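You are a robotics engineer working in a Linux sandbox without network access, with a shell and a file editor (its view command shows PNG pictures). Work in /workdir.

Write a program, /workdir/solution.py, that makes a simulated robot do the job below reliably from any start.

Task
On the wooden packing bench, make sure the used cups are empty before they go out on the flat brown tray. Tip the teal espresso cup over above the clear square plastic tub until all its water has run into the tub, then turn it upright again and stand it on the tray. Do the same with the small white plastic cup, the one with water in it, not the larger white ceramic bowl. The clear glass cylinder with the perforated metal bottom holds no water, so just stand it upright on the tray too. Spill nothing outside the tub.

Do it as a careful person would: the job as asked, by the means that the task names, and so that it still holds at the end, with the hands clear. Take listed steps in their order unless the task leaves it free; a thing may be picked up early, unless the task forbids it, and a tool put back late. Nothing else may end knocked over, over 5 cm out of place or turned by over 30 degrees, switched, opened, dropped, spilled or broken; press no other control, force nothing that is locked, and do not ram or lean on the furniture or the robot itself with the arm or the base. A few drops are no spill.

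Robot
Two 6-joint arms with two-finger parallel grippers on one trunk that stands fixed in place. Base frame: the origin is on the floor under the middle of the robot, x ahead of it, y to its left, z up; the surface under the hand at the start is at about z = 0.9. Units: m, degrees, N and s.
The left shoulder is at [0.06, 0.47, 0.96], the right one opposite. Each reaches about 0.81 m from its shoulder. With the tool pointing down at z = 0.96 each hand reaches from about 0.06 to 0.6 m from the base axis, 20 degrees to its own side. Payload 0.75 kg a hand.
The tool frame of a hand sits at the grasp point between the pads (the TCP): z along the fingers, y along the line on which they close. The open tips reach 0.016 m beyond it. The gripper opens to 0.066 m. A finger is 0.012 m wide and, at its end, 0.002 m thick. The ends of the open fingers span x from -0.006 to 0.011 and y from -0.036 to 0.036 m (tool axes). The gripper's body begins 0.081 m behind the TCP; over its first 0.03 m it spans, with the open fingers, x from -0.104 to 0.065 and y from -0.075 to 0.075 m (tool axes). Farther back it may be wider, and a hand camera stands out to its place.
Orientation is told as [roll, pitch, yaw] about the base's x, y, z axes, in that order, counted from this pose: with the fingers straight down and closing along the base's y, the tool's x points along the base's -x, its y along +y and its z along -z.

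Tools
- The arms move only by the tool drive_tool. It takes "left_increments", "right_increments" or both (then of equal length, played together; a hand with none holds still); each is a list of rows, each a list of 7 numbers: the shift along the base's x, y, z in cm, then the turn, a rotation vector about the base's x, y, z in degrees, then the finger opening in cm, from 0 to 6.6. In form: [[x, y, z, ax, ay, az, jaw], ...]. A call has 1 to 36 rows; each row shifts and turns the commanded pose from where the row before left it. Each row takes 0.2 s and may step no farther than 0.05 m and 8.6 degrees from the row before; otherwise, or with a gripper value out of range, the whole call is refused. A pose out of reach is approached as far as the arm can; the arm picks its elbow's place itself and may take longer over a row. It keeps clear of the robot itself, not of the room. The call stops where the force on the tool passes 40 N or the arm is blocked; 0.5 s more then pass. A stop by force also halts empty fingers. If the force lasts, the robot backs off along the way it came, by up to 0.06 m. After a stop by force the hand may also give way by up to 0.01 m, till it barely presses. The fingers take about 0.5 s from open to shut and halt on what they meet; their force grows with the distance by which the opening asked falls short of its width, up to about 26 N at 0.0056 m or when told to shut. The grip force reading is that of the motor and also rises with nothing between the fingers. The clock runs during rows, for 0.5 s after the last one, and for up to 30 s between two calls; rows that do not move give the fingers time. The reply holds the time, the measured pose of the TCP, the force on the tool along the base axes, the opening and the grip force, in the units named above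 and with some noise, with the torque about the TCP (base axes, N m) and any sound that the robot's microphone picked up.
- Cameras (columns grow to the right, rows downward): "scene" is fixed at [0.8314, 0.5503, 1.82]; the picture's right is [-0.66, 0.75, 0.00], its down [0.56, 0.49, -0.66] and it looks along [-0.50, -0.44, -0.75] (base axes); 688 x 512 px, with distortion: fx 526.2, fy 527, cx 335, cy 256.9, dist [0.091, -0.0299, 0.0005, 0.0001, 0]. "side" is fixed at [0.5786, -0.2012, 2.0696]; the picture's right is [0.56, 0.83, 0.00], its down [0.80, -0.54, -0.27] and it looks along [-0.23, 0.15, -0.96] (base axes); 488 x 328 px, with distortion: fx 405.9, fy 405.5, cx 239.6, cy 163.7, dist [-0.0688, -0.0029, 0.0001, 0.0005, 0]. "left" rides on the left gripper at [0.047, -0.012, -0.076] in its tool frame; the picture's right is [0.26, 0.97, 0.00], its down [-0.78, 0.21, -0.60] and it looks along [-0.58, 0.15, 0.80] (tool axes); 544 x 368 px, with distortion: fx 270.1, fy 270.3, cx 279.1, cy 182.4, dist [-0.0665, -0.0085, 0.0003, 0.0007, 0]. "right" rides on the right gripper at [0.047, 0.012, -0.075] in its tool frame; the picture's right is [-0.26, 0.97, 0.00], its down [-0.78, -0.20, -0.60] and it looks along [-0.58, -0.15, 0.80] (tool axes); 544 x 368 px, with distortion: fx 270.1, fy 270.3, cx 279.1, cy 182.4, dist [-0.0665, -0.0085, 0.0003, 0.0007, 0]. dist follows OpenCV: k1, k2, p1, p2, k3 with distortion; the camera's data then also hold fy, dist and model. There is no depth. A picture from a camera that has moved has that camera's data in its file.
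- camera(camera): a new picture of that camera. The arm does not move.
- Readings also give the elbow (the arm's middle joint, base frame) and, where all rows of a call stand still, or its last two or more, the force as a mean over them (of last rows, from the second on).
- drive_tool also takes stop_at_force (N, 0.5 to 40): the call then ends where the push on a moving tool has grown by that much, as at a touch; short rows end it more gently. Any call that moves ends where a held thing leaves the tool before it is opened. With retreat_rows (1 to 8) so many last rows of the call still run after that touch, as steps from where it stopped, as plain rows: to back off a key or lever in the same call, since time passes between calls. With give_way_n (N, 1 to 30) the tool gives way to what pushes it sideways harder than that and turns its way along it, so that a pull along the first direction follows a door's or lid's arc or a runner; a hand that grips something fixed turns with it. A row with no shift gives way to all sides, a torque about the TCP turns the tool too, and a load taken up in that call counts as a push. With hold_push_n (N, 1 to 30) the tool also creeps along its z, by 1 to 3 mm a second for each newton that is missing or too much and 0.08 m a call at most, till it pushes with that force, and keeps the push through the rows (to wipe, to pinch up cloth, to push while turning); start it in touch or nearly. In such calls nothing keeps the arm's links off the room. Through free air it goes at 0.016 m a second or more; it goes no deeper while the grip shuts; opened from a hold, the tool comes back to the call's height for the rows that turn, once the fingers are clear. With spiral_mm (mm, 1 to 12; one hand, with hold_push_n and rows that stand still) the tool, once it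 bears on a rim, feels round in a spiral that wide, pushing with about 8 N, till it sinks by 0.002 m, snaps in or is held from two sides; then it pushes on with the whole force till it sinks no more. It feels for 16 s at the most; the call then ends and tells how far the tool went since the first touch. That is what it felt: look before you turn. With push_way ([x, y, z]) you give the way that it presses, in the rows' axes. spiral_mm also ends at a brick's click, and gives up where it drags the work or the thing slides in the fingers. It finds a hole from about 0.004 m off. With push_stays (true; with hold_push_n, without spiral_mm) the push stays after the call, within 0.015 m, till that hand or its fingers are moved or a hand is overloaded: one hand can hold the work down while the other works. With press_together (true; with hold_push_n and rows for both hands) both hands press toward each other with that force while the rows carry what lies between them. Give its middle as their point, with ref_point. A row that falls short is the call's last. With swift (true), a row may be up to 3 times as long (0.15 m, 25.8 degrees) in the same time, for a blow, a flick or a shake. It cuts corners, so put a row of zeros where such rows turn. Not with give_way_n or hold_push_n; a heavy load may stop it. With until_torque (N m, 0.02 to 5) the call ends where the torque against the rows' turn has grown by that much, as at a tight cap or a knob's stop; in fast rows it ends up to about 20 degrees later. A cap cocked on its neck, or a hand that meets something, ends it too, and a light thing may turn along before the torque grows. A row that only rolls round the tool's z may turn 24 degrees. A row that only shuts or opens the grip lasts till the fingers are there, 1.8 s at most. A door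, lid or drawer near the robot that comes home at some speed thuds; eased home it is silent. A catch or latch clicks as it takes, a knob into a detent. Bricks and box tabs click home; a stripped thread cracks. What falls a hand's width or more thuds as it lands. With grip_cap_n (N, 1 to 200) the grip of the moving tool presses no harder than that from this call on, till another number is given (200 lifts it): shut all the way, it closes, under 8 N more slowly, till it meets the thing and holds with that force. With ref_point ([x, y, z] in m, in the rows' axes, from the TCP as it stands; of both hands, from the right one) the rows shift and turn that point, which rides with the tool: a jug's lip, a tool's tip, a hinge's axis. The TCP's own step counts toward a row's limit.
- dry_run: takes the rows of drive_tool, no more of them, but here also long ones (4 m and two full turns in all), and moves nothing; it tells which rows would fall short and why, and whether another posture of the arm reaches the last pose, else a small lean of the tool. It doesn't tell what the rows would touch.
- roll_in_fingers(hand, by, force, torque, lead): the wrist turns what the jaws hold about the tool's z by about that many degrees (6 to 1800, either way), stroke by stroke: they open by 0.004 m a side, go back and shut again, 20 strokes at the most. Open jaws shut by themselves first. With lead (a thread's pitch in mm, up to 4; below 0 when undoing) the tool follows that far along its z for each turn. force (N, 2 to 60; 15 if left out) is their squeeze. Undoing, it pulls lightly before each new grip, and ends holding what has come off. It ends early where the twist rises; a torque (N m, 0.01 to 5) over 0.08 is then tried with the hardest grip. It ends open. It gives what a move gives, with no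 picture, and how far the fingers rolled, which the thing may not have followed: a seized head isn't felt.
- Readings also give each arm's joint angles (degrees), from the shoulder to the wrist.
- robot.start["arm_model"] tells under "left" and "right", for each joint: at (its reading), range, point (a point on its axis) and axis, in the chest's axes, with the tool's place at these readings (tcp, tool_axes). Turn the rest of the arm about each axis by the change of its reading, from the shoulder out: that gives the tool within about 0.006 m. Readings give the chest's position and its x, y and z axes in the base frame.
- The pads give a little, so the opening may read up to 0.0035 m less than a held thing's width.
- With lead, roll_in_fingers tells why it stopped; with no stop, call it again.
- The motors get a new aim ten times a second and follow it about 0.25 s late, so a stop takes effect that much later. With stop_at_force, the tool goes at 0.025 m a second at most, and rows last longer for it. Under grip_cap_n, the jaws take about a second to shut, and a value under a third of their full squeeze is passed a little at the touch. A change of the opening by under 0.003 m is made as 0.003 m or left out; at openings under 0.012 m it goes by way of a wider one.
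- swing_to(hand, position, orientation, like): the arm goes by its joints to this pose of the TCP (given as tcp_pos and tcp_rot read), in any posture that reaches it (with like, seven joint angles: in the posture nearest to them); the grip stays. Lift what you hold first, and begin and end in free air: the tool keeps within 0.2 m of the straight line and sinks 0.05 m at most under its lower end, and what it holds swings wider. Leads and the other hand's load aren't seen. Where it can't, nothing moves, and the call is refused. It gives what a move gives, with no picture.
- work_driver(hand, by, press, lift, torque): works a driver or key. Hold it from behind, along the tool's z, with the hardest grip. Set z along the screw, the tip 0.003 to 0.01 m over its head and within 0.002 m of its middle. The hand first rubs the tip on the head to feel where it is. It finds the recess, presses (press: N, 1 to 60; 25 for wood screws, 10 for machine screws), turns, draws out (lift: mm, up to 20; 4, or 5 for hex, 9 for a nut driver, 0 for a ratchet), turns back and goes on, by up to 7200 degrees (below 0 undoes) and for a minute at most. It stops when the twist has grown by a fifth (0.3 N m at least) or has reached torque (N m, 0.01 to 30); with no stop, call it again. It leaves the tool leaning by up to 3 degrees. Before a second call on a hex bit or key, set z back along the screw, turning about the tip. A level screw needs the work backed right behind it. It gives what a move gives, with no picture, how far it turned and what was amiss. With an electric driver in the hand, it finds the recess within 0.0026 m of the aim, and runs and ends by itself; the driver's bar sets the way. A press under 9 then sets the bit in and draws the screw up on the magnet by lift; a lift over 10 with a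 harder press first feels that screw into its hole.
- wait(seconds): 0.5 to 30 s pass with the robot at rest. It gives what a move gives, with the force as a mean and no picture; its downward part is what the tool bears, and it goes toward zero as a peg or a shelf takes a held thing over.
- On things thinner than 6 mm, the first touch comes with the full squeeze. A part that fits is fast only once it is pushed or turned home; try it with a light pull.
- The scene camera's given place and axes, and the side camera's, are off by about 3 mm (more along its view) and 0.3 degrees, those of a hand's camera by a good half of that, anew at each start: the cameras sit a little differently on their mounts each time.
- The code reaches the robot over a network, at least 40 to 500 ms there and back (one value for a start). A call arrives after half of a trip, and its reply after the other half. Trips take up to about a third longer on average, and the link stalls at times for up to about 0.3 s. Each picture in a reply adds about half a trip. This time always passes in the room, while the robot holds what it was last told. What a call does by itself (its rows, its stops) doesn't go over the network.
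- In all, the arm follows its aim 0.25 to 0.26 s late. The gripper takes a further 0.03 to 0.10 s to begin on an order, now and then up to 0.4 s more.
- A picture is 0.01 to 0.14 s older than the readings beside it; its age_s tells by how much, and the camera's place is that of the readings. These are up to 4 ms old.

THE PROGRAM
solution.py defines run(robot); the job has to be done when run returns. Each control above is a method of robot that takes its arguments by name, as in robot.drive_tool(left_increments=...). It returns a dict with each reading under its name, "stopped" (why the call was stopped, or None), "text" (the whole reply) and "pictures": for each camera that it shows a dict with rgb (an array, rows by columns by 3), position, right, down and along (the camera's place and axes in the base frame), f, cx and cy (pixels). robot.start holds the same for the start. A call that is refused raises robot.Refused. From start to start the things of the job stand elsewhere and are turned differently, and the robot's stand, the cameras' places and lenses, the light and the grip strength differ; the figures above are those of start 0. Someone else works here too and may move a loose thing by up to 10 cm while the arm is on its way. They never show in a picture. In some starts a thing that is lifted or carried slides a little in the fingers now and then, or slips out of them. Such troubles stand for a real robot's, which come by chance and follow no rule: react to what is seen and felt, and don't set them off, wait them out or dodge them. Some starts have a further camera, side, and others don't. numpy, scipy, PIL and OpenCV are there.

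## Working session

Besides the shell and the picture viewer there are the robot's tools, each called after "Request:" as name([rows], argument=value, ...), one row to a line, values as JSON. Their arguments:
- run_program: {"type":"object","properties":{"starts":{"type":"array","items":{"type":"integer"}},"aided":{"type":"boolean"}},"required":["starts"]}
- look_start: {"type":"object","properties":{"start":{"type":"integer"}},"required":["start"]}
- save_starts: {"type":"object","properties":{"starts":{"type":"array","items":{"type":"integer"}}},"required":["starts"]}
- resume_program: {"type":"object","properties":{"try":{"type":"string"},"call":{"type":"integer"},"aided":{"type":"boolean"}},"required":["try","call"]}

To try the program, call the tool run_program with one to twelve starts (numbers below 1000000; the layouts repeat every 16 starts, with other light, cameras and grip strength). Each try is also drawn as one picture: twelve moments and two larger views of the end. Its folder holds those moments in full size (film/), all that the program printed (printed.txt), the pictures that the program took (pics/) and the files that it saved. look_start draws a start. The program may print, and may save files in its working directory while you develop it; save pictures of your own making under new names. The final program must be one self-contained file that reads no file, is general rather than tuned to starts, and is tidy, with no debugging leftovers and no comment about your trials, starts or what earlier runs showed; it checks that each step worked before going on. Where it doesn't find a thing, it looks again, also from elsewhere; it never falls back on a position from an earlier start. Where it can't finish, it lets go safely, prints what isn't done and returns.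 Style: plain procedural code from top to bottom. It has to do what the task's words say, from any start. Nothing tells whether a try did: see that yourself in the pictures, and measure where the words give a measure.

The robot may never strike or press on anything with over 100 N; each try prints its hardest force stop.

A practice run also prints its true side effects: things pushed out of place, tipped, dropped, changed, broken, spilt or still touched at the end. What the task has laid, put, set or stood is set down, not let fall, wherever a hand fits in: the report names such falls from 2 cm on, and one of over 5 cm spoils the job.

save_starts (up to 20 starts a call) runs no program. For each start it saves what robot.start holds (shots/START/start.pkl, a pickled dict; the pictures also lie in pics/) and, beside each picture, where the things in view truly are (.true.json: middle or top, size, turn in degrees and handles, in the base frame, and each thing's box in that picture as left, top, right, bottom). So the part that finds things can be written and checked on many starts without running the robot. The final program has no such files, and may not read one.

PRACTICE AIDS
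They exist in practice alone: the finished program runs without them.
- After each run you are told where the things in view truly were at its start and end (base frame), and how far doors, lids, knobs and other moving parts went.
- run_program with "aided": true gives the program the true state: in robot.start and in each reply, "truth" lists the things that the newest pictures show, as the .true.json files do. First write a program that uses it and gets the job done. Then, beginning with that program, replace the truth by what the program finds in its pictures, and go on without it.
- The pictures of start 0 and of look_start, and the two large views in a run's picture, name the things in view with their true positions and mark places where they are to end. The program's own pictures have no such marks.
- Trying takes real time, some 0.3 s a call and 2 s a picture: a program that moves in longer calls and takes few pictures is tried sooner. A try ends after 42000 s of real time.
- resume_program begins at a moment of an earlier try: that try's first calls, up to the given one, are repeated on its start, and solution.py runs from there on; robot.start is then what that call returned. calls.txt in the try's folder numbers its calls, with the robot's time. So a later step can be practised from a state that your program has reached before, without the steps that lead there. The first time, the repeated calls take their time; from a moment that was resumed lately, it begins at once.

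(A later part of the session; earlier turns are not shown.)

View /workdir/dev/m1.png

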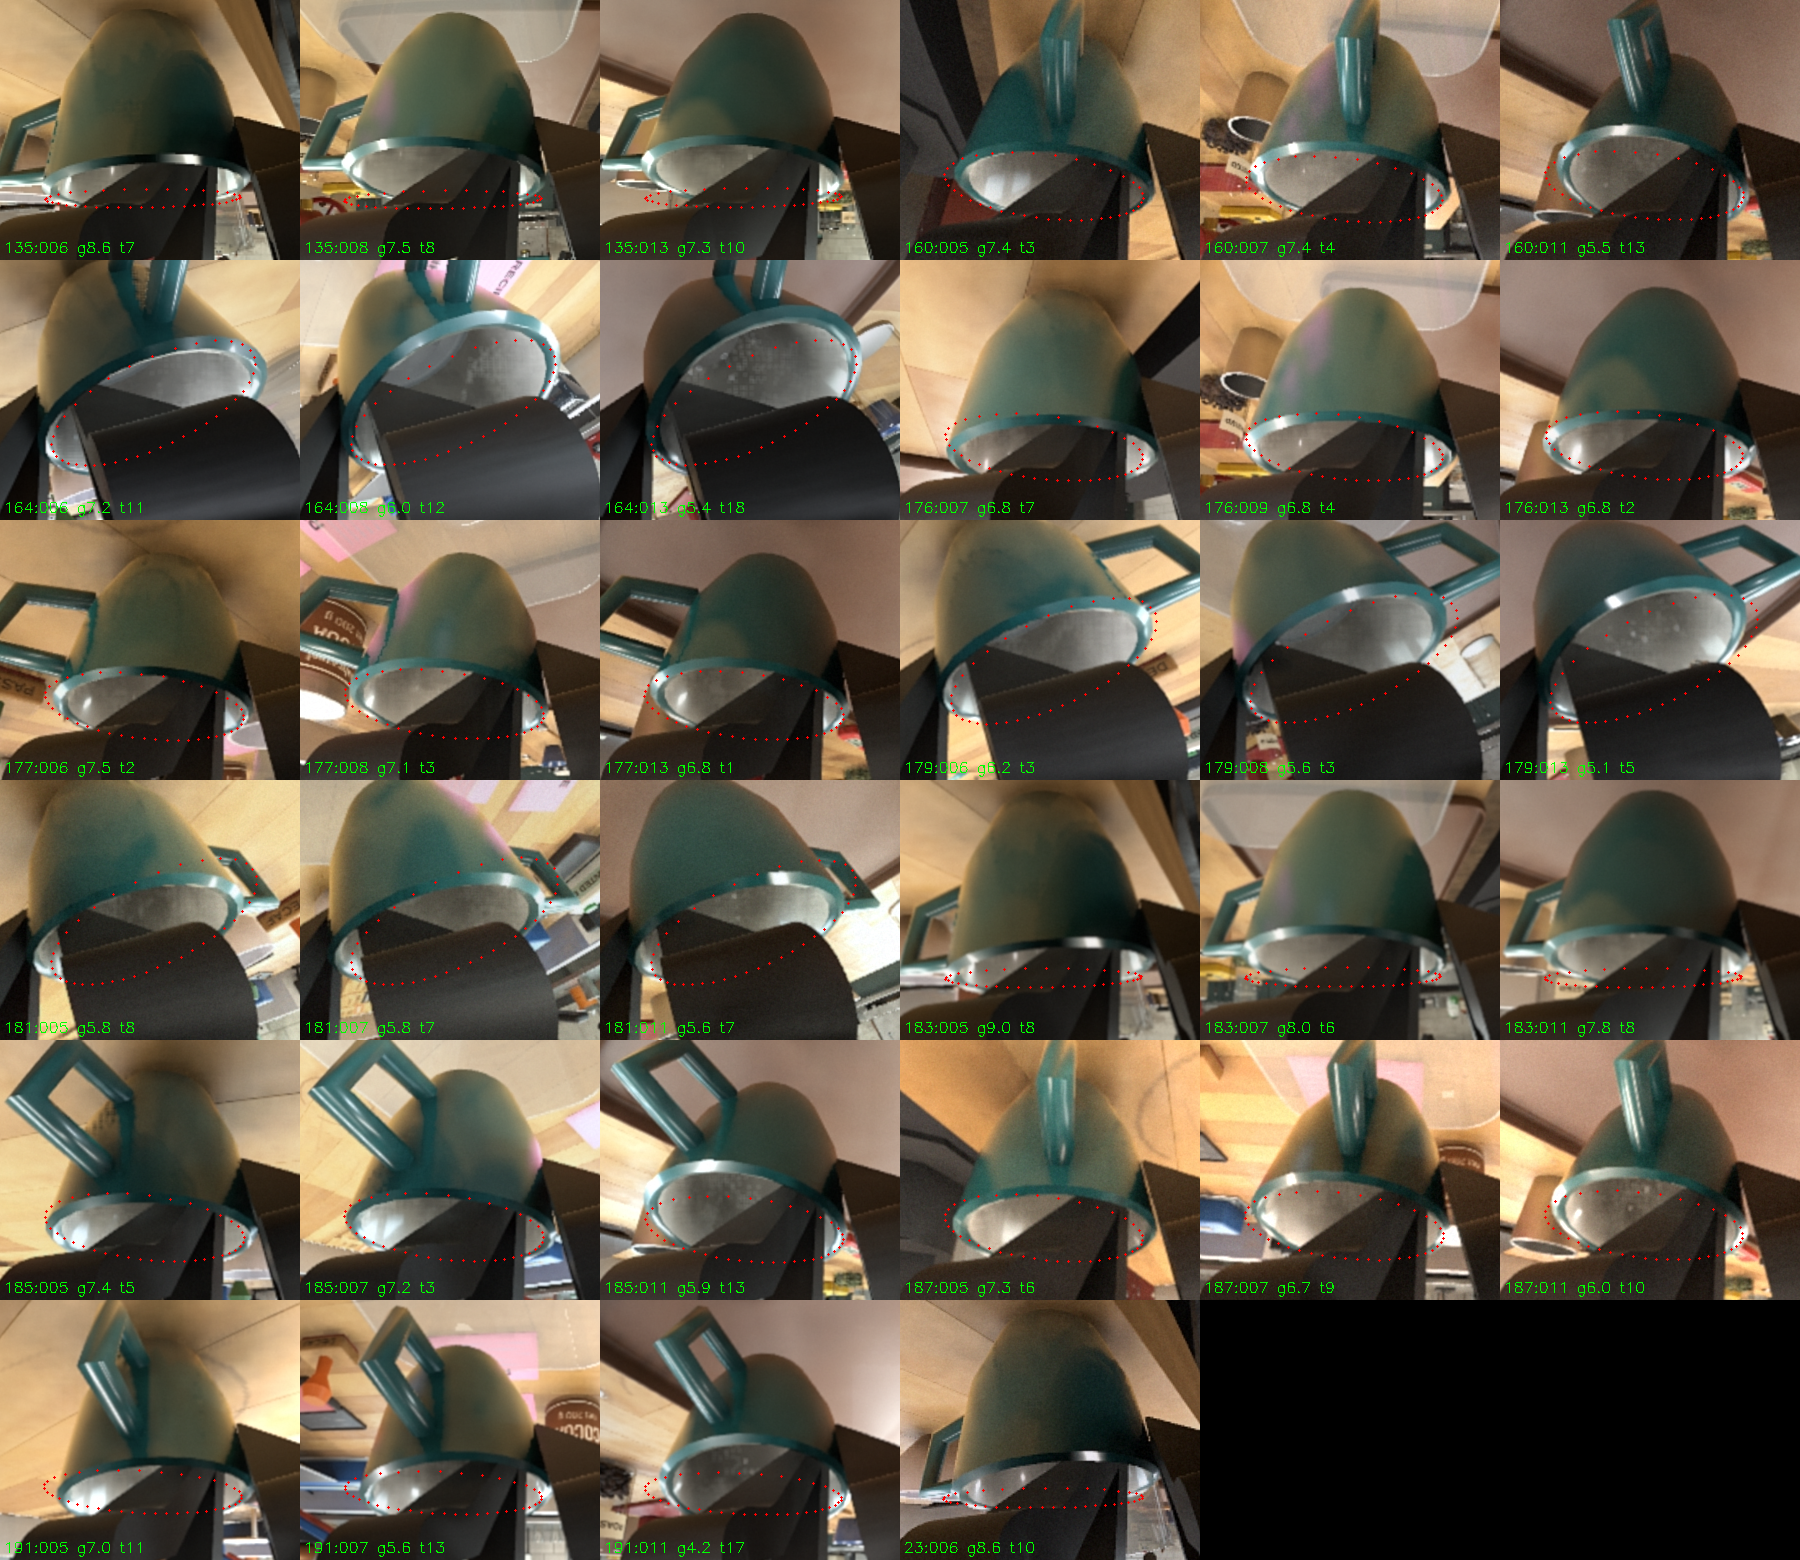

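View /workdir/dev/m2.png

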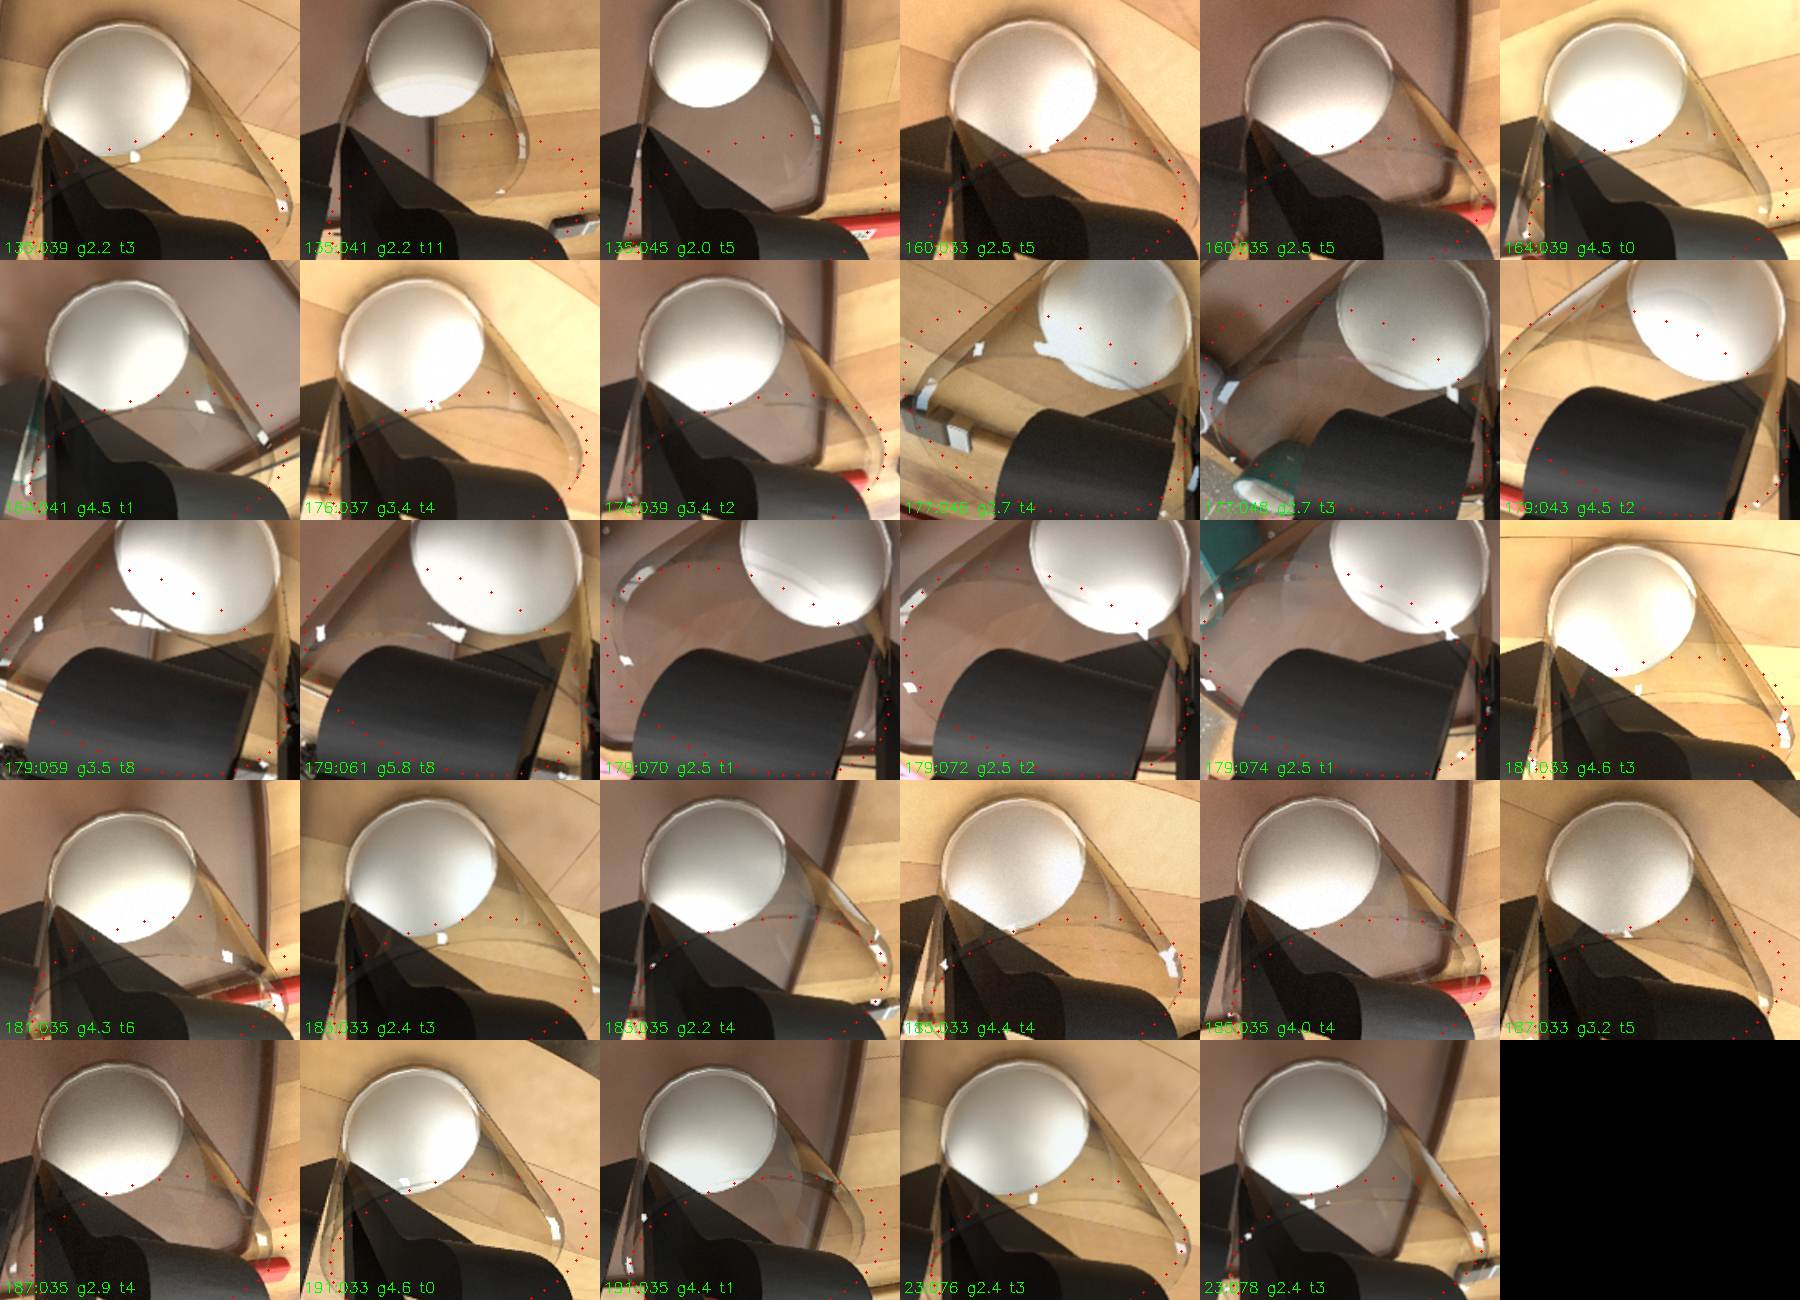

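```bash
cd /workdir/dev; cat mk.sh; cat p0_head.py; cat p2_plan.py
```

```text
cd /workdir/dev; cat p0_head.py p1_see.py p2_plan.py p3_move.py p4_steps.py > clean.py; cat clean.py logw.py > devsol.py; cp devsol.py lib1.py; echo "print=_bi.print; find=_find; match=_match" >> lib1.py
"""Empty two cups into a tub, then stand them and a glass cylinder on a tray.

Poses are 4x4 matrices in the base frame (metres); angles are in degrees. A vessel's
pose sits at the middle of its rim with z along its axis; while it stands, x points
along its handle. The cups are too wide for the jaws, so every vessel is pinched by
its wall.
"""
from itertools import product

import cv2
import numpy as np
from scipy import fft, ndimage
from scipy.spatial.transform import Rotation, Slerp

X, Y, Z = 0, 1, 2
DOWN = np.diag([-1.0, 1.0, -1.0, 1.0])
SHOULDER = {"left": np.array([0.06, 0.47, 0.96]), "right": np.array([0.06, -0.47, 0.96])}
UPPER_ARM, FOREARM, HAND = 0.3058, 0.3, 0.1997

BENCH = 0.9
TUB_TOP, TUB_HALF, TUB_FOOT_HALF, TUB_CORNER = 0.995, 0.073, 0.053, 0.028
TRAY_HALF, TRAY_FLOOR, TRAY_TOP = np.array([0.135, 0.18]), 0.904, 0.916
# Radii, height, the wall's taper and the handle's length; how deep and at which slants the hand pinches
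# the wall, how far it opens for that, and the least gap that a firm pinch leaves between the fingers.
VESSELS = {
    "espresso cup": dict(rim=0.0305, wall=0.028, foot=0.022, height=0.056, taper=8, handle=0.027,
                         depth=0.01, slants=(30, 37, 44), ajar=0.034, firm=0.0045),
    "white cup": dict(rim=0.032, wall=0.031, foot=0.024, height=0.045, taper=0, handle=0,
                      depth=0.006, slants=(30, 37, 44), ajar=0.034, firm=0.0033),
    "glass": dict(rim=0.035, wall=0.034, foot=0.035, height=0.085, taper=0, handle=0,
                  depth=0.022, slants=(10, 25), ajar=0.042, firm=0.0015),
}
CUPS = ("espresso cup", "white cup")
# The widest gap between fingers that have shut on nothing, and between fingers that pinch a wall squarely.
EMPTY, SQUARE = 0.0008, 0.0095
HANDLE = np.array([(36, 0, -8), (44, 0, -8), (52, 0, -8), (51, 0, -15), (50, 0, -22), (48, 0, -29), (38, 0, -33)]) / 1000

# How each thing looks: its level outlines (height, half size, corner radius), each with the weights of
# colour layers inside, on and round it. A weighted sum of 1 is a sure sight; under FAINT it is none.
LOOKS = {
    "tray": [(0.008, TRAY_HALF, 0.02, {"line on": 2.9, "groove on": 2.8, "wood in": -0.7, "wood round": 0.2,
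                                       "misty in": -1.3, "brown in": 0.75, "brown round": -2.25})],
    "tub": [(0.095, TUB_HALF, TUB_CORNER, {"line on": 1.6, "edge on": 0.35, "wood in": -0.95, "grey on": 0.4}),
            (0.003, TUB_FOOT_HALF, TUB_CORNER, {"line on": 0.65, "edge on": 0.7, "wood in": -0.65, "white round": -0.5,
                                                "grey in": 0.2})],
    "espresso cup": [(0.056, 0.029, 0.029, {"line on": 0.55, "teal on": 1.85, "teal in": -0.5, "white on": 0.35,
                                            "white round": -0.25, "grey on": 0.45, "misty in": 0.25, "lilac in": -0.15}),
                     (0.004, 0.022, 0.022, {"line on": 0.1, "wood in": -0.4, "misty in": -0.55, "teal in": 0.25,
                                            "lilac in": -0.25})],
    "white cup": [(0.045, 0.0295, 0.0295, {"line on": 0.15, "white on": 0.9, "white in": -0.45, "white round": -0.25,
                                         "grey on": -0.8, "grey in": 0.75, "lilac in": 0.4, "lilac round": -0.3}),
                  (0.004, 0.024, 0.024, {"brown in": 0.5, "grey on": 0.15})],
    "glass": [(0.085, 0.034, 0.034, {"line on": 0.6}),
              (0.004, 0.034, 0.034, {"line on": 0.25, "edge on": 0.9, "white on": 0.65, "white in": 0.4, "white round": -1.45,
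                                     "grey on": 0.55, "grey in": -1.05, "teal on": -1.0, "lilac in": -0.25, "wood in": -0.1})],
}
FAINT = 0.65
# The width of a grid cell and the yaws at which a thing is sought.
CELLS = {"tray": 0.005, "tub": 0.003, **dict.fromkeys(VESSELS, 0.0025)}
YAWS = {"tray": np.arange(-90, 90, 3), "tub": np.arange(-45, 45, 5), **dict.fromkeys(VESSELS, np.zeros(1))}

# The heights at which a vessel may seem to stand to a hand whose own height is read inexactly.
RISES = {**dict.fromkeys(CUPS, np.arange(-0.009, 0.01, 0.003)), "glass": np.array([-0.006, 0, 0.006])}
# Where the left hand goes to look round: x, y, yaw. The right hand's places mirror these.
LOOKOUTS = [(0.31, 0.6, -45), (0.33, 0.33, -35), (0.33, 0.25, 45)]

# The cup's tilts in a pour and the height of its lip: above the tub at first, then inside it.
POUR_TILT = [0, 30, 48, 62, 75, 90, 114]
POUR_LIP_Z = [1.084, 0.99, 0.972, 0.966, 0.971, 0.984, 1.011]
TILTS = np.arange(POUR_TILT[0], POUR_TILT[-1] + 1, 2)
# Angles round the rim from the fingers to the lip, and how much higher each must be poured.
LIPS = {120: 0.0, 90: 0.011}
# Still rows in which the tipped cup drains.
DRAIN_ROWS = 2
TOO_COSTLY = 40
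# How far the soft arm hangs below its command.
SAG = 0.015
# From how high a vessel is lowered onto its place.
HOVER = 0.045


# ---------------------------------------------------------------- geometry

def shift(x=0.0, y=0.0, z=0.0):
    xyz = np.stack(np.broadcast_arrays(x, y, z), -1)
    out = np.tile(np.eye(4), xyz.shape[:-1] + (1, 1))
    out[..., :3, 3] = xyz
    return out


def turn(axis, degrees):
    angle = np.radians(degrees)
    out = np.tile(np.eye(4), np.shape(angle) + (1, 1))
    i, j = (axis + 1) % 3, (axis + 2) % 3
    out[..., i, i] = out[..., j, j] = np.cos(angle)
    out[..., j, i], out[..., i, j] = np.sin(angle), -np.sin(angle)
    return out


def apply(pose, points):
    """Points (n, 3) given in the frames `pose` (..., 4, 4), as (..., n, 3) outside of them."""
    return points @ np.swapaxes(pose[..., :3, :3], -1, -2) + pose[..., None, :3, 3]


def local(pose, points):
    return (points - pose[:3, 3]) @ pose[:3, :3]


def circle(radius, z=0.0, count=24):
    angle = np.arange(count) * 2 * np.pi / count
    return np.stack([radius * np.cos(angle), radius * np.sin(angle), np.full(count, z)], -1)


def wrap(degrees):
    return (degrees + 180) % 360 - 180


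def bearing(vector):
    return np.degrees(np.arctan2(vector[..., 1], vector[..., 0]))


def distance(pose, other):
    return np.linalg.norm(pose[:2, 3] - other[:2, 3])


def box_distance(xy, half, corner):
    """Signed distance from the outline of a rounded rectangle."""
    q = np.abs(xy) - half + corner
    return np.linalg.norm(np.maximum(q, 0), axis=-1) + np.minimum(q.max(-1), 0) - corner


# ---------------------------------------------------------------- planning

def strain(hand, tool):
    """Cost of tool poses that take the arm near a joint limit, full stretch or a singularity."""
    axis = tool[..., :3, Z]
    wrist = tool[..., :3, 3] - HAND * axis - SHOULDER[hand]
    reach = np.linalg.norm(wrist, axis=-1)
    waist = np.arctan2(wrist[..., Y], wrist[..., X])
    cosine = (FOREARM**2 + reach**2 - UPPER_ARM**2) / (2 * FOREARM * reach)
    slope = np.arcsin(wrist[..., Z] / reach) - np.arccos(np.minimum(cosine, 1))
    forearm = np.stack([np.cos(slope) * np.cos(waist), np.cos(slope) * np.sin(waist), np.sin(slope)], -1)
    sideways = np.stack([-np.sin(waist), np.cos(waist), 0 * waist], -1)
    hinge = np.cross(forearm, axis)
    roll = np.degrees(np.arctan2((axis * sideways).sum(-1), (axis * np.cross(sideways, forearm)).sum(-1)))
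    bend = np.degrees(np.arccos(np.clip((forearm * axis).sum(-1), -1, 1)))
    twist = np.degrees(np.arctan2((tool[..., :3, X] * hinge).sum(-1), (tool[..., :3, Y] * hinge).sum(-1)))
    excess = [(reach - 0.52) / 0.03, (reach - 0.57) / 0.005,
              (0.17 - np.linalg.norm(wrist[..., :2], axis=-1)) / 0.04,
              (np.abs(roll) - 120) / 10, (np.abs(twist) - 125) / 9, (bend - 110) / 3.5, (32 - bend) / 7]
    return (np.maximum(excess, 0) ** 2).sum(0)


def hand_balls(jaw):
    """The hand as balls (x, y, z, radius) in the tool frame: fingers, rail, camera, bracket, wrist."""
    balls = [(0, side * jaw / 2, 0.016 - back, 0.003 + 0.4 * back)
             for side in (-1, 1) for back in (0.005, 0.018, 0.032, 0.048, 0.066)]
    balls += [(x, y, -0.095, 0.02) for x in (-0.01, 0.01) for y in (-0.06, -0.03, 0, 0.03, 0.06)]
    balls += [(0.048, 0, -0.087, 0.026), (-0.05, 0, -0.118, 0.028), (-0.092, 0, -0.118, 0.028)]
    balls += [(0, 0, z, 0.04) for z in (-0.135, -0.17, -0.205)]
    return np.array(balls)


def outline(name):
    """Points on a vessel's rim, foot and handle, in its own frame."""
    v = VESSELS[name]
    handle = [(v["rim"] + v["handle"], 0, -0.008), (v["foot"] + v["handle"], 0, -0.8 * v["height"])]
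    return np.vstack([circle(v["rim"], 0, 8), circle(v["foot"], -v["height"], 8), handle])


def loaded_balls(name, hold, jaw=0.004):
    """The hand with a vessel in it; `hold` is the tool's pose in the vessel's frame."""
    points = local(hold, outline(name))
    return np.vstack([hand_balls(jaw), np.column_stack([points, np.full(len(points), 0.002)])])


def clearance(tool, balls, things):
    """Least distance between the balls, riding on each tool pose, and the things."""
    points = apply(tool, balls[:, :3])
    height = points[..., Z]
    nearest = np.full(height.shape, 1.0)
    for name, pose in things.items():
        xy = local(pose, points)[..., :2]
        if name == "tub":
            half = np.interp(height, [BENCH, TUB_TOP], [TUB_FOOT_HALF, TUB_HALF])
            across, top = box_distance(xy, half[..., None], TUB_CORNER), TUB_TOP
        elif name in VESSELS:
            middle = VESSELS[name]["handle"] / 2
            across = np.maximum(np.linalg.norm(xy - [middle, 0], axis=-1) - VESSELS[name]["rim"] - middle, 0)
            top = pose[Z, 3]
        else:
            continue
        nearest = np.minimum(nearest, np.hypot(across, np.maximum(height - top, 0)))
    return (nearest - balls[:, 3]).min(-1)


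def crowding(tool, balls, things):
    """Cost of too little room round the hand."""
    return (np.maximum(0.035 - clearance(tool, balls, things), 0) / 0.008) ** 2


def pinch(name, side, slant, azimuth):
    """The tool's pose in a vessel's frame when it pinches the wall at `azimuth`.

    With side 1 the vessel is on the hand's left, with -1 on its right.
    """
    v = VESSELS[name]
    return (turn(Z, azimuth) @ shift(v["wall"], 0, -v["depth"]) @ turn(Y, v["taper"])
            @ turn(Z, 90 * side) @ shift(0.003) @ turn(Y, -slant) @ DOWN)


def on_handle(name, azimuths):
    """Cost of pinching or pouring at these places round the rim."""
    return (np.maximum(75 - np.abs(wrap(azimuths)), 0) / 10) ** 2 * bool(VESSELS[name]["handle"])


def pouring(name, hold, lip, tub, heading, tilt):
    """Tool poses that tip the held cup by `tilt` toward `heading`, in the middle of the tub."""
    side = np.sign(local(hold, np.zeros(3))[Y])
    cup = turn(Y, tilt) @ shift(-VESSELS[name]["rim"]) @ turn(Z, -bearing(hold[:3, 3]) - side * lip)
    points = apply(cup, outline(name))
    middle = (points.min(-2) + points.max(-2)) / 2
    lip_z = np.interp(tilt, POUR_TILT, POUR_LIP_Z) + LIPS[lip]
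    return shift(*tub[:2, 3]) @ turn(Z, heading) @ shift(-middle[..., X], -middle[..., Y], lip_z) @ cup @ hold


def plan_pour(hand, name, hold, lip, things):
    """Cost of the easiest pour and its tool poses, one for each of the TILTS."""
    headings = np.arange(-180, 180, 7.5)
    tool = pouring(name, hold, lip, things["tub"], headings, np.array(POUR_TILT)[:, None])
    costs = crowding(tool, loaded_balls(name, hold), things) + strain(hand, shift(z=SAG + 0.01) @ tool)
    swing = wrap(headings[:, None] - headings)
    total, sources = costs[0], []
    for cost, step in zip(costs[1:], np.diff(POUR_TILT)):
        through = total + (swing / step) ** 2
        sources.append(through.argmin(1))
        total = through.min(1) + cost
    chosen = [total.argmin()]
    for source in sources[::-1]:
        chosen.insert(0, source[chosen[0]])
    heading = np.interp(TILTS, POUR_TILT, np.unwrap(headings[chosen], period=360))
    return total.min() / 3, pouring(name, hold, lip, things["tub"], heading, TILTS)


def tray_room(name):
    """How far from the tray's middle a vessel may be stood."""
    return TRAY_HALF - VESSELS[name]["foot"] - 0.024


def hand_for(*poses):
    """The hand that has the least far to reach for all of these places."""
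    return min(SHOULDER, key=lambda hand: max(np.linalg.norm(pose[:3, 3] - SHOULDER[hand]) for pose in poses))


def nearest_spot(name, things):
    """The place on the tray that the hand for this vessel reaches most easily."""
    shoulder = local(things["tray"], SHOULDER[hand_for(things[name])])
    return (things["tray"] @ shift(*np.clip(shoulder[:2], -tray_room(name), tray_room(name))))[:2, 3]


def plan_stand(hand, name, hold, things, keep_free):
    """Cost and tool pose of the best way to stand the held vessel on the tray, off the spots `keep_free`."""
    v, room = VESSELS[name], tray_room(name)
    grid = np.meshgrid(np.linspace(-room[X], room[X], 15), np.linspace(-room[Y], room[Y], 19))
    xy = np.stack(grid, -1).reshape(-1, 2)
    spots = (things["tray"] @ shift(*xy.T))[:, :2, 3]
    costs = (np.maximum(0.03 - (room - np.abs(xy)), 0) / 0.025) ** 2 @ np.ones(2)
    costs += 8 * np.linalg.norm(spots - SHOULDER[hand][:2], axis=-1)
    for spot in [*keep_free, *(things[key][:2, 3] for key in VESSELS if key in things)]:
        costs += 100 * (np.linalg.norm(spots - spot, axis=-1) < 0.075)
    few = costs.argsort()[:90]
    spots, swings = spots[few, None], np.arange(-45, 46, 15)
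    headings = bearing(spots - SHOULDER[hand][:2]) + swings - bearing(-hold[:3, X])
    vessel = shift(spots[..., X], spots[..., Y], TRAY_FLOOR + v["height"]) @ turn(Z, headings)
    tool = vessel @ hold
    costs = costs[few, None] + (swings / 60) ** 2 + 1.5 * strain(hand, shift(z=0.025) @ tool)
    costs += crowding(tool, loaded_balls(name, hold, v["ajar"]), things)
    for spot in keep_free:
        away = np.linalg.norm(apply(vessel, np.array([[0, 0, 0], [v["handle"], 0, 0]]))[..., :2] - spot, axis=-1)
        costs += (np.maximum(0.14 - away.min(-1), 0) / 0.027) ** 4
    best = np.unravel_index(costs.argmin(), costs.shape)
    return costs[best], tool[best]


def plan_pinch(hand, name, things, full, keep_free, failed):
    """The hold and lip that suit the pick-up and all that follows it; None if it cannot be picked up.

    `failed` are the hand's headings at which a pinch has gone wrong.
    """
    v = VESSELS[name]
    others = {key: pose for key, pose in things.items() if key != name}
    azimuths = np.arange(-180, 180, 7.5)
    options = []
    for slant, side in product(v["slants"], (1, -1)):
        holds = pinch(name, side, slant, azimuths)
        tool = things[name] @ holds
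        headings = bearing(-tool[:, :3, X])
        approach = tool @ shift(z=[[0], [-0.04], [-0.08]])
        costs = (crowding(approach, hand_balls(v["ajar"]), others) + strain(hand, approach)).max(0)
        costs += strain(hand, shift(z=0.08) @ tool)
        costs += (wrap(headings - bearing(things[name][:3, 3] - SHOULDER[hand])) / 60) ** 2
        costs += on_handle(name, azimuths) + sum(8 * (np.abs(wrap(headings - other)) < 35) for other in failed)
        for lip in LIPS if full else (None,):
            picking = costs + (on_handle(name, azimuths + side * lip) if full else 0)
            hold = holds[picking.argmin()]
            cost = picking.min() + 1.15 * (slant - v["slants"][0])
            if picking.min() < TOO_COSTLY and all(cost < option[0] for option in options):
                cost += plan_stand(hand, name, hold, others, keep_free)[0]
                cost += plan_pour(hand, name, hold, lip, others)[0] + 200 * LIPS[lip] if full else 0
                options.append((cost, hold, lip))
    return min(options, key=lambda option: option[0])[1:] if options else None


def plan_route(hand, start, goal, balls, things):
    """Tool poses from start to goal that rise just enough to clear what stands between."""
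    t = np.linspace(0, 1, 25)
    lifts = np.arange(0, 0.2, 0.0125)
    spin = Rotation.from_matrix(goal[:3, :3] @ start[:3, :3].T).as_rotvec()
    spins = [spin] if np.linalg.norm(spin) < 1.5 else [spin, spin * (1 - 2 * np.pi / np.linalg.norm(spin))]
    way = goal[:3, 3] - start[:3, 3]
    options = []
    for spin in spins:
        for bow in (0, -0.2, 0.2, -0.45, 0.45):
            route = np.tile(np.eye(4), (len(t), 1, 1))
            route[:, :3, :3] = Rotation.from_rotvec(t[:, None] * spin).as_matrix() @ start[:3, :3]
            route[:, :3, 3] = start[:3, 3] + np.outer(t, way) + np.outer(bow * np.sin(np.pi * t), [-way[Y], way[X], 0])
            raised = shift(z=lifts)[:, None] @ route
            room = clearance(shift(z=-0.02) @ raised, balls, things)
            wanted = np.minimum(0.033, np.interp(t, [0, 0.15, 0.85, 1], [room[0, 0] - 0.001, 0.1, 0.1, room[0, -1] - 0.001]))
            low = (apply(raised, balls[:, :3])[..., Z] - balls[:, 3]).min(-1) < TRAY_TOP + 0.035
            lift = np.where((room < wanted) | low, lifts[:, None] + lifts[1], 0).max(0)
            height = route[:, Z, 3] + lift
            height = np.minimum(np.maximum.accumulate(height), np.maximum.accumulate(height[::-1])[::-1])
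            route[:, Z, 3] = np.maximum(height, ndimage.uniform_filter1d(height, 3))
            options.append((strain(hand, route).max() + 4 * abs(bow) + 20 * lift.max() + np.linalg.norm(spin), route))
    return [*min(options, key=lambda option: option[0])[1], goal]
```

```bash
cd /workdir/dev; cat p3_move.py; cat p4_steps.py
```

```text
# ---------------------------------------------------------------- moving

def tool_pose(job, hand):
    pose = shift(*job["reading"][hand + "_tcp_pos"])
    pose[:3, :3] = Rotation.from_euler("xyz", job["reading"][hand + "_tcp_rot"], degrees=True).as_matrix()
    return pose @ DOWN


def finger_gap(job, hand):
    return job["reading"][hand + "_finger_gap"]


def holding(job, hand):
    return EMPTY < finger_gap(job, hand) < 1.3 * SQUARE


def queue(job, hand, steps):
    """Add steps of (shift in m, rotation vector in degrees) to the rows that `play` will send."""
    job["rows"] += [[*(100 * step[:3]).tolist(), *step[3:].tolist(), round(100 * job["jaw"][hand], 2)] for step in steps]


def play(job, hand):
    """Run the queued rows; True if they all ran."""
    rows, job["rows"], job["views"] = job["rows"], [], {}
    for first in range(0, len(rows), 36):
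        job["reading"] = job["robot"].drive_tool(**{hand + "_increments": rows[first:first + 36]})
        if job["reading"]["stopped"] or "out of reach" in job["reading"]["text"]:
            job["aim"][hand] = tool_pose(job, hand)
            job["jaw"][hand] = 0.0 if holding(job, hand) else min(abs(finger_gap(job, hand)), 0.066)
            return False
    return True


def follow(job, hand, route, speed, spin=42):
    """Queue a smooth move through `route`, at most `speed` m/s and `spin` degrees/s on each leg."""
    route = np.array([job["aim"][hand], *route])
    places, turns = route[:, :3, 3], Rotation.from_matrix(route[:, :3, :3])
    seconds = np.maximum(np.linalg.norm(np.diff(places, axis=0), axis=1) / speed,
                         np.degrees((turns[1:] * turns[:-1].inv()).magnitude()) / spin)
    clock = np.concatenate([[0], np.cumsum(seconds + 1e-6)])
    ticks = np.pad(np.linspace(0, clock[-1], int(np.ceil(clock[-1] / 0.2)) + 1), 1, mode="edge")
    places = np.stack([np.interp(ticks, clock, axis) for axis in places.T], 1)
    places = ndimage.uniform_filter1d(places, 3, axis=0, mode="nearest")
    turns = Rotation.from_matrix(ndimage.uniform_filter1d(Slerp(clock, turns)(ticks).as_matrix(), 3, axis=0, mode="nearest"))
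    queue(job, hand, np.hstack([np.diff(places, axis=0), (turns[1:] * turns[:-1].inv()).as_rotvec(degrees=True)]))
    job["aim"][hand] = route[-1]


def set_jaw(job, hand, opening):
    """Queue a row for the arm to come to rest, then one for the fingers."""
    queue(job, hand, np.zeros((1, 6)))
    job["jaw"][hand] = opening
    queue(job, hand, np.zeros((1, 6)))


def shut(job, hand):
    """Close the fingers; True if they have a vessel's wall between them."""
    set_jaw(job, hand, 0.0)
    return play(job, hand) and holding(job, hand)


def travel(job, hand, goal):
    """Go to a tool pose, over whatever stands between; True if the hand got there."""
    grip = job["grip"]
    balls = loaded_balls(grip["name"], grip["hold"]) if grip else hand_balls(job["jaw"][hand])
    follow(job, hand, plan_route(hand, job["aim"][hand], goal, balls, job["things"]), 0.2 if grip else 0.24)
    return play(job, hand)


def withdraw(job, hand, name):
    """Draw the fingers up and back from a vessel. They open first, unless they have shut on nothing."""
    if finger_gap(job, hand) > EMPTY:
        set_jaw(job, hand, VESSELS[name]["ajar"])
    above = shift(z=VESSELS[name]["depth"] + 0.045) @ job["aim"][hand]
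    follow(job, hand, [above, above @ shift(z=-0.045)], 0.14)
    return play(job, hand)


def go_home(job, hand):
    for _ in range(3):
        if np.allclose(job["aim"][hand], job["home"][hand]) or travel(job, hand, job["home"][hand]):
            return


# ---------------------------------------------------------------- keeping track of things

def look(job, camera):
    """What a camera shows now; one picture serves until the robot moves again."""
    if camera not in job["views"]:
        job["views"][camera] = as_view(camera, job["robot"].camera(camera=camera)["pictures"][camera])
    return job["views"][camera]


def sight(job, name, cameras, reach=0.13, enough=1.0, unturned=False, rises=(0.0,)):
    """Seek a thing within `reach` of its noted place, or all over the bench, and note where it is."""
    things = job["things"]
    middle, half, others = (0.45, 0), (0.21, 0.66), things
    if name in things:
        middle, half = things[name][:2, 3], (reach, reach)
        others = {key: pose for key, pose in things.items() if distance(pose, things[name]) > 0.055}
    yaw = bearing(things[name][:3, X]) if unturned else None
    found = find(name, [look(job, camera) for camera in cameras], middle, half, others, enough, yaw, rises)
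    if found is not None:
        things[name] = found
    return found is not None


def sight_closely(job, name, hand):
    """Measure a vessel just under the hand with that hand's camera."""
    return sight(job, name, [hand], reach=0.035, enough=0.85, unturned=True, rises=RISES[name])


def sight_again(job, name):
    """Follow the tub or the tray, which the arm may partly hide."""
    return sight(job, name, job["fixed"], enough=0.85, unturned=True)


def search(job, name, hands):
    """Seek a thing, moving the hands between looks so that they see and hide other places."""
    cameras = [*job["fixed"], *(hands if name in VESSELS else ())]
    if sight(job, name, cameras):
        return True
    for (x, y, yaw), hand in product(LOOKOUTS, hands):
        side, aim = np.sign(SHOULDER[hand][Y]), job["aim"][hand]
        goal = shift(x, side * y, 1.13) @ turn(Z, side * yaw) @ DOWN
        if job["grip"]:
            swing = bearing(goal[:3, 3] - SHOULDER[hand]) - bearing(aim[:3, 3] - SHOULDER[hand])
            goal[:3, :3] = (turn(Z, swing) @ aim)[:3, :3]
        follow(job, hand, [shift(z=np.clip(1.06 - aim[Z, 3], 0, 0.05)) @ aim], 0.14)
        travel(job, hand, goal)
        if job["grip"] and not holding(job, hand):
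            return False
        if sight(job, name, cameras):
            return True
    return False


def track(job, name, hand, limit):
    """Look for the tub or the tray. Returns "ready" if it is within `limit` of its noted place and the hand
    is where it was, "changed" if the plan must be made anew, or "lost".
    """
    things, before, here = job["things"], job["things"][name], job["aim"][hand]
    seen_at_once = sight_again(job, name)
    if not (seen_at_once or search(job, name, [hand])):
        return "lost"
    if distance(things[name], before) < limit:
        things[name] = before
        return "ready" if seen_at_once or travel(job, hand, here) else "changed"
    if name == "tray":
        for key in job["stood"]:
            things[key] = things[name] @ np.linalg.inv(before) @ things[key]
    return "changed"


def rise_of(job, name):
    """How far above the bench a vessel seems to stand."""
    return job["things"][name][Z, 3] - BENCH - VESSELS[name]["height"]


def on_tray(job, name):
    spot = local(job["things"]["tray"], job["things"][name][:3, 3])[:2]
    return (np.abs(spot) < TRAY_HALF - VESSELS[name]["foot"] + 0.005).all()


# ---------------------------------------------------------------- steps

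def keep_free(job, name):
    """The spots on the tray that the vessels still to come should get."""
    later = list(VESSELS)[list(VESSELS).index(name) + 1:]
    return [nearest_spot(key, job["things"]) for key in later if key in job["things"] and key not in job["stood"]]


def bite(job, name, hand, grasp):
    """Shut the fingers on a vessel's wall at `grasp`, and once more if they take too much or too little of it.

    The wall is curved, so the deeper the pinch, the wider the gap that it leaves. True if it is held squarely.
    """
    v = VESSELS[name]
    follow(job, hand, [shift(z=v["depth"] + 0.017) @ grasp @ shift(z=-0.01), grasp], 0.08)
    if not shut(job, hand):
        return False
    short = tool_pose(job, hand)[Z, 3] - grasp[Z, 3]
    if short > 0.0065:
        job["aim"][hand] = shift(z=short - 0.002) @ grasp
    elif v["firm"] < finger_gap(job, hand) < SQUARE:
        return True
    else:
        step = shift(z=0.006 if finger_gap(job, hand) >= SQUARE else -0.005)
        grasp, job["things"][name] = step @ grasp, step @ job["things"][name]
    set_jaw(job, hand, v["ajar"])
    follow(job, hand, [grasp], 0.08)
    return shut(job, hand) and finger_gap(job, hand) < SQUARE


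def close_in(job, name, hand, hold):
    """Pinch a vessel as planned. Returns "held", "moved" if the plan is out of date, or "failed"."""
    things = job["things"]
    planned = dict(things)
    job["jaw"][hand] = VESSELS[name]["ajar"]
    if not travel(job, hand, planned[name] @ hold @ shift(z=hold[Z, 3] - 0.06)):
        withdraw(job, hand, name)
        search(job, name, [hand])
        return "failed"
    if not sight_closely(job, name, hand):
        search(job, name, [hand])
        return "moved" if distance(things[name], planned[name]) > 0.03 else "failed"
    twist = wrap(bearing(things[name][:3, X]) - bearing(planned[name][:3, X]))
    if distance(things[name], planned[name]) > 0.025 or abs(twist) > 25:
        return "moved"
    if name in job["full"] and sight_again(job, "tub") and distance(things["tub"], planned["tub"]) > 0.025:
        return "moved"
    # A pinch holds better too deep than too shallow, so a rim that seems high is only half believed.
    things[name][Z, 3] -= max(rise_of(job, name), 0) / 2
    if bite(job, name, hand, shift(*(things[name] - planned[name])[:3, 3]) @ planned[name] @ hold):
        return "held"
    withdraw(job, hand, name)
    search(job, name, [hand])
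    return "failed"


def pick_up(job, name):
    """Take a vessel by its wall and note the grip; True if it is held."""
    things, full, failed = job["things"], name in job["full"], []
    for _ in range(8):
        hand = hand_for(things[name], things["tub" if full else name])
        for other in SHOULDER.keys() - {hand}:
            go_home(job, other)
        plan = plan_pinch(hand, name, things, full, keep_free(job, name), failed)
        if plan is None:
            return False
        hold, lip = plan
        heading = bearing(-(things[name] @ hold)[:3, X])
        outcome = close_in(job, name, hand, hold)
        if outcome == "held":
            job["grip"] = dict(name=name, hand=hand, hold=hold, lip=lip, rise=rise_of(job, name), origin=job["aim"][hand])
            del things[name]
            return True
        failed += [heading] * (outcome == "failed")
        if len(failed) == 4:
            break
    return False


def approach(job, tool, target, limit):
    """Carry the held vessel to `tool`, over the tub or the tray. Returns what `track` does; "lost" also after a slip."""
    hand = job["grip"]["hand"]
    arrived = travel(job, hand, tool)
    state = track(job, target, hand, limit) if holding(job, hand) else "lost"
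    if state == "lost" or not holding(job, hand):
        return "lost"
    return state if arrived else "changed"


def tilt_of(tool, hold):
    return np.degrees(np.arccos(np.clip((tool @ np.linalg.inv(hold))[Z, Z], -1, 1)))


def pour(job):
    """Tip the held cup right over in the tub; True if that worked. Its way back upright is left queued."""
    name, hand, hold, lip = (job["grip"][key] for key in ("name", "hand", "hold", "lip"))
    for _ in range(5):
        path = shift(z=SAG) @ plan_pour(hand, name, hold, lip, job["things"])[1]
        state = approach(job, path[0], "tub", 0.012)
        if state == "lost":
            return False
        if state == "changed":
            continue
        follow(job, hand, path, 0.12, np.where((TILTS > 40) & (TILTS <= 80), 26, 42))
        queue(job, hand, np.zeros((DRAIN_ROWS, 6)))
        play(job, hand)
        if not holding(job, hand):
            return False
        tilt = tilt_of(tool_pose(job, hand), hold)
        way_back = shift(z=np.maximum(POUR_LIP_Z[-1] - np.interp(TILTS, POUR_TILT, POUR_LIP_Z), 0)) @ path
        follow(job, hand, way_back[TILTS <= max(tilt, TILTS[0])][::-1], 0.2)
        if tilt > 100:
            return True
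    return False


def set_down(job, tool):
    """Lower the held vessel from just above `tool` and let go; True if it is then seen standing."""
    name, hand, hold = (job["grip"][key] for key in ("name", "hand", "hold"))
    follow(job, hand, [shift(z=-0.002) @ tool], 0.06)
    withdraw(job, hand, name)
    if holding(job, hand):
        return False
    job["grip"], job["things"][name] = None, tool @ np.linalg.inv(hold)
    return sight_closely(job, name, hand) or search(job, name, [hand])


def stand(job):
    """Stand the held vessel on the tray; True if it is seen standing there."""
    name, hand, hold, height = (job["grip"][key] for key in ("name", "hand", "hold", "rise"))
    for _ in range(5):
        tool = shift(z=height) @ plan_stand(hand, name, hold, job["things"], keep_free(job, name))[1]
        state = approach(job, shift(z=HOVER) @ tool, "tray", 0.022)
        if state == "lost":
            return False
        if state == "changed":
            continue
        if set_down(job, tool):
            return on_tray(job, name)
        if not job["grip"]:
            return False
        height += 0.006
    return False


def let_go(job):
    """Free the hand: put a held vessel back where it was taken, or note where it slipped out."""
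    name, hand, hold, origin = (job["grip"][key] for key in ("name", "hand", "hold", "origin"))
    for _ in range(4):
        if job["grip"] and holding(job, hand) and travel(job, hand, shift(z=HOVER) @ origin):
            set_down(job, origin)
    if job["grip"] and not holding(job, hand):
        x, y = (tool_pose(job, hand) @ np.linalg.inv(hold))[:2, 3]
        job["grip"], job["things"][name] = None, shift(x, y, BENCH + VESSELS[name]["height"])
        withdraw(job, hand, name)


def put_away(job, name):
    """Empty a vessel if it holds water and stand it on the tray, taking it anew if that goes wrong."""
    for _ in range(4):
        if not pick_up(job, name):
            return
        hand = job["grip"]["hand"]
        if name in job["full"] and pour(job):
            job["full"].remove(name)
        if name not in job["full"] and stand(job):
            job["stood"].append(name)
            return
        if job["grip"]:
            let_go(job)
        if job["grip"] or not search(job, name, [hand]):
            return


def check_tray(job):
    """Look whether everything still stands on the tray, and strike off what does not."""
    track(job, "tray", "left", 0.022)
    for name in list(job["stood"]):
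        if not ((sight(job, name, job["fixed"], reach=0.03, enough=0.75) or search(job, name, SHOULDER)) and on_tray(job, name)):
            job["stood"].remove(name)


def run(robot):
    job = dict(robot=robot, reading=robot.start, rows=[], jaw=dict.fromkeys(SHOULDER, 0.066), grip=None,
               things={}, full=list(CUPS), stood=[])
    job["views"] = {camera: as_view(camera, picture) for camera, picture in robot.start["pictures"].items()}
    job["fixed"] = [camera for camera in job["views"] if camera not in SHOULDER]
    job["home"] = {hand: tool_pose(job, hand) for hand in SHOULDER}
    job["aim"] = dict(job["home"])

    for _ in range(2):
        for name in LOOKS:
            if name not in job["things"] and not job["grip"] and not search(job, name, SHOULDER):
                print(f"The {name} was not found.")
        for name in VESSELS:
            needed = {name, "tray", "tub"} if name in job["full"] else {name, "tray"}
            if name not in job["stood"] and needed <= job["things"].keys() and not job["grip"]:
                put_away(job, name)
        for hand in SHOULDER:
            go_home(job, hand)
        if job["stood"]:
            check_tray(job)
        if len(job["stood"]) == len(VESSELS):
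            break
    for hand in SHOULDER:
        go_home(job, hand)

    for name in job["full"]:
        print(f"Not done: the {name} has not been emptied into the tub.")
    for name in VESSELS:
        if name not in job["stood"]:
            print(f"Not done: the {name} is not seen standing on the tray.")
```

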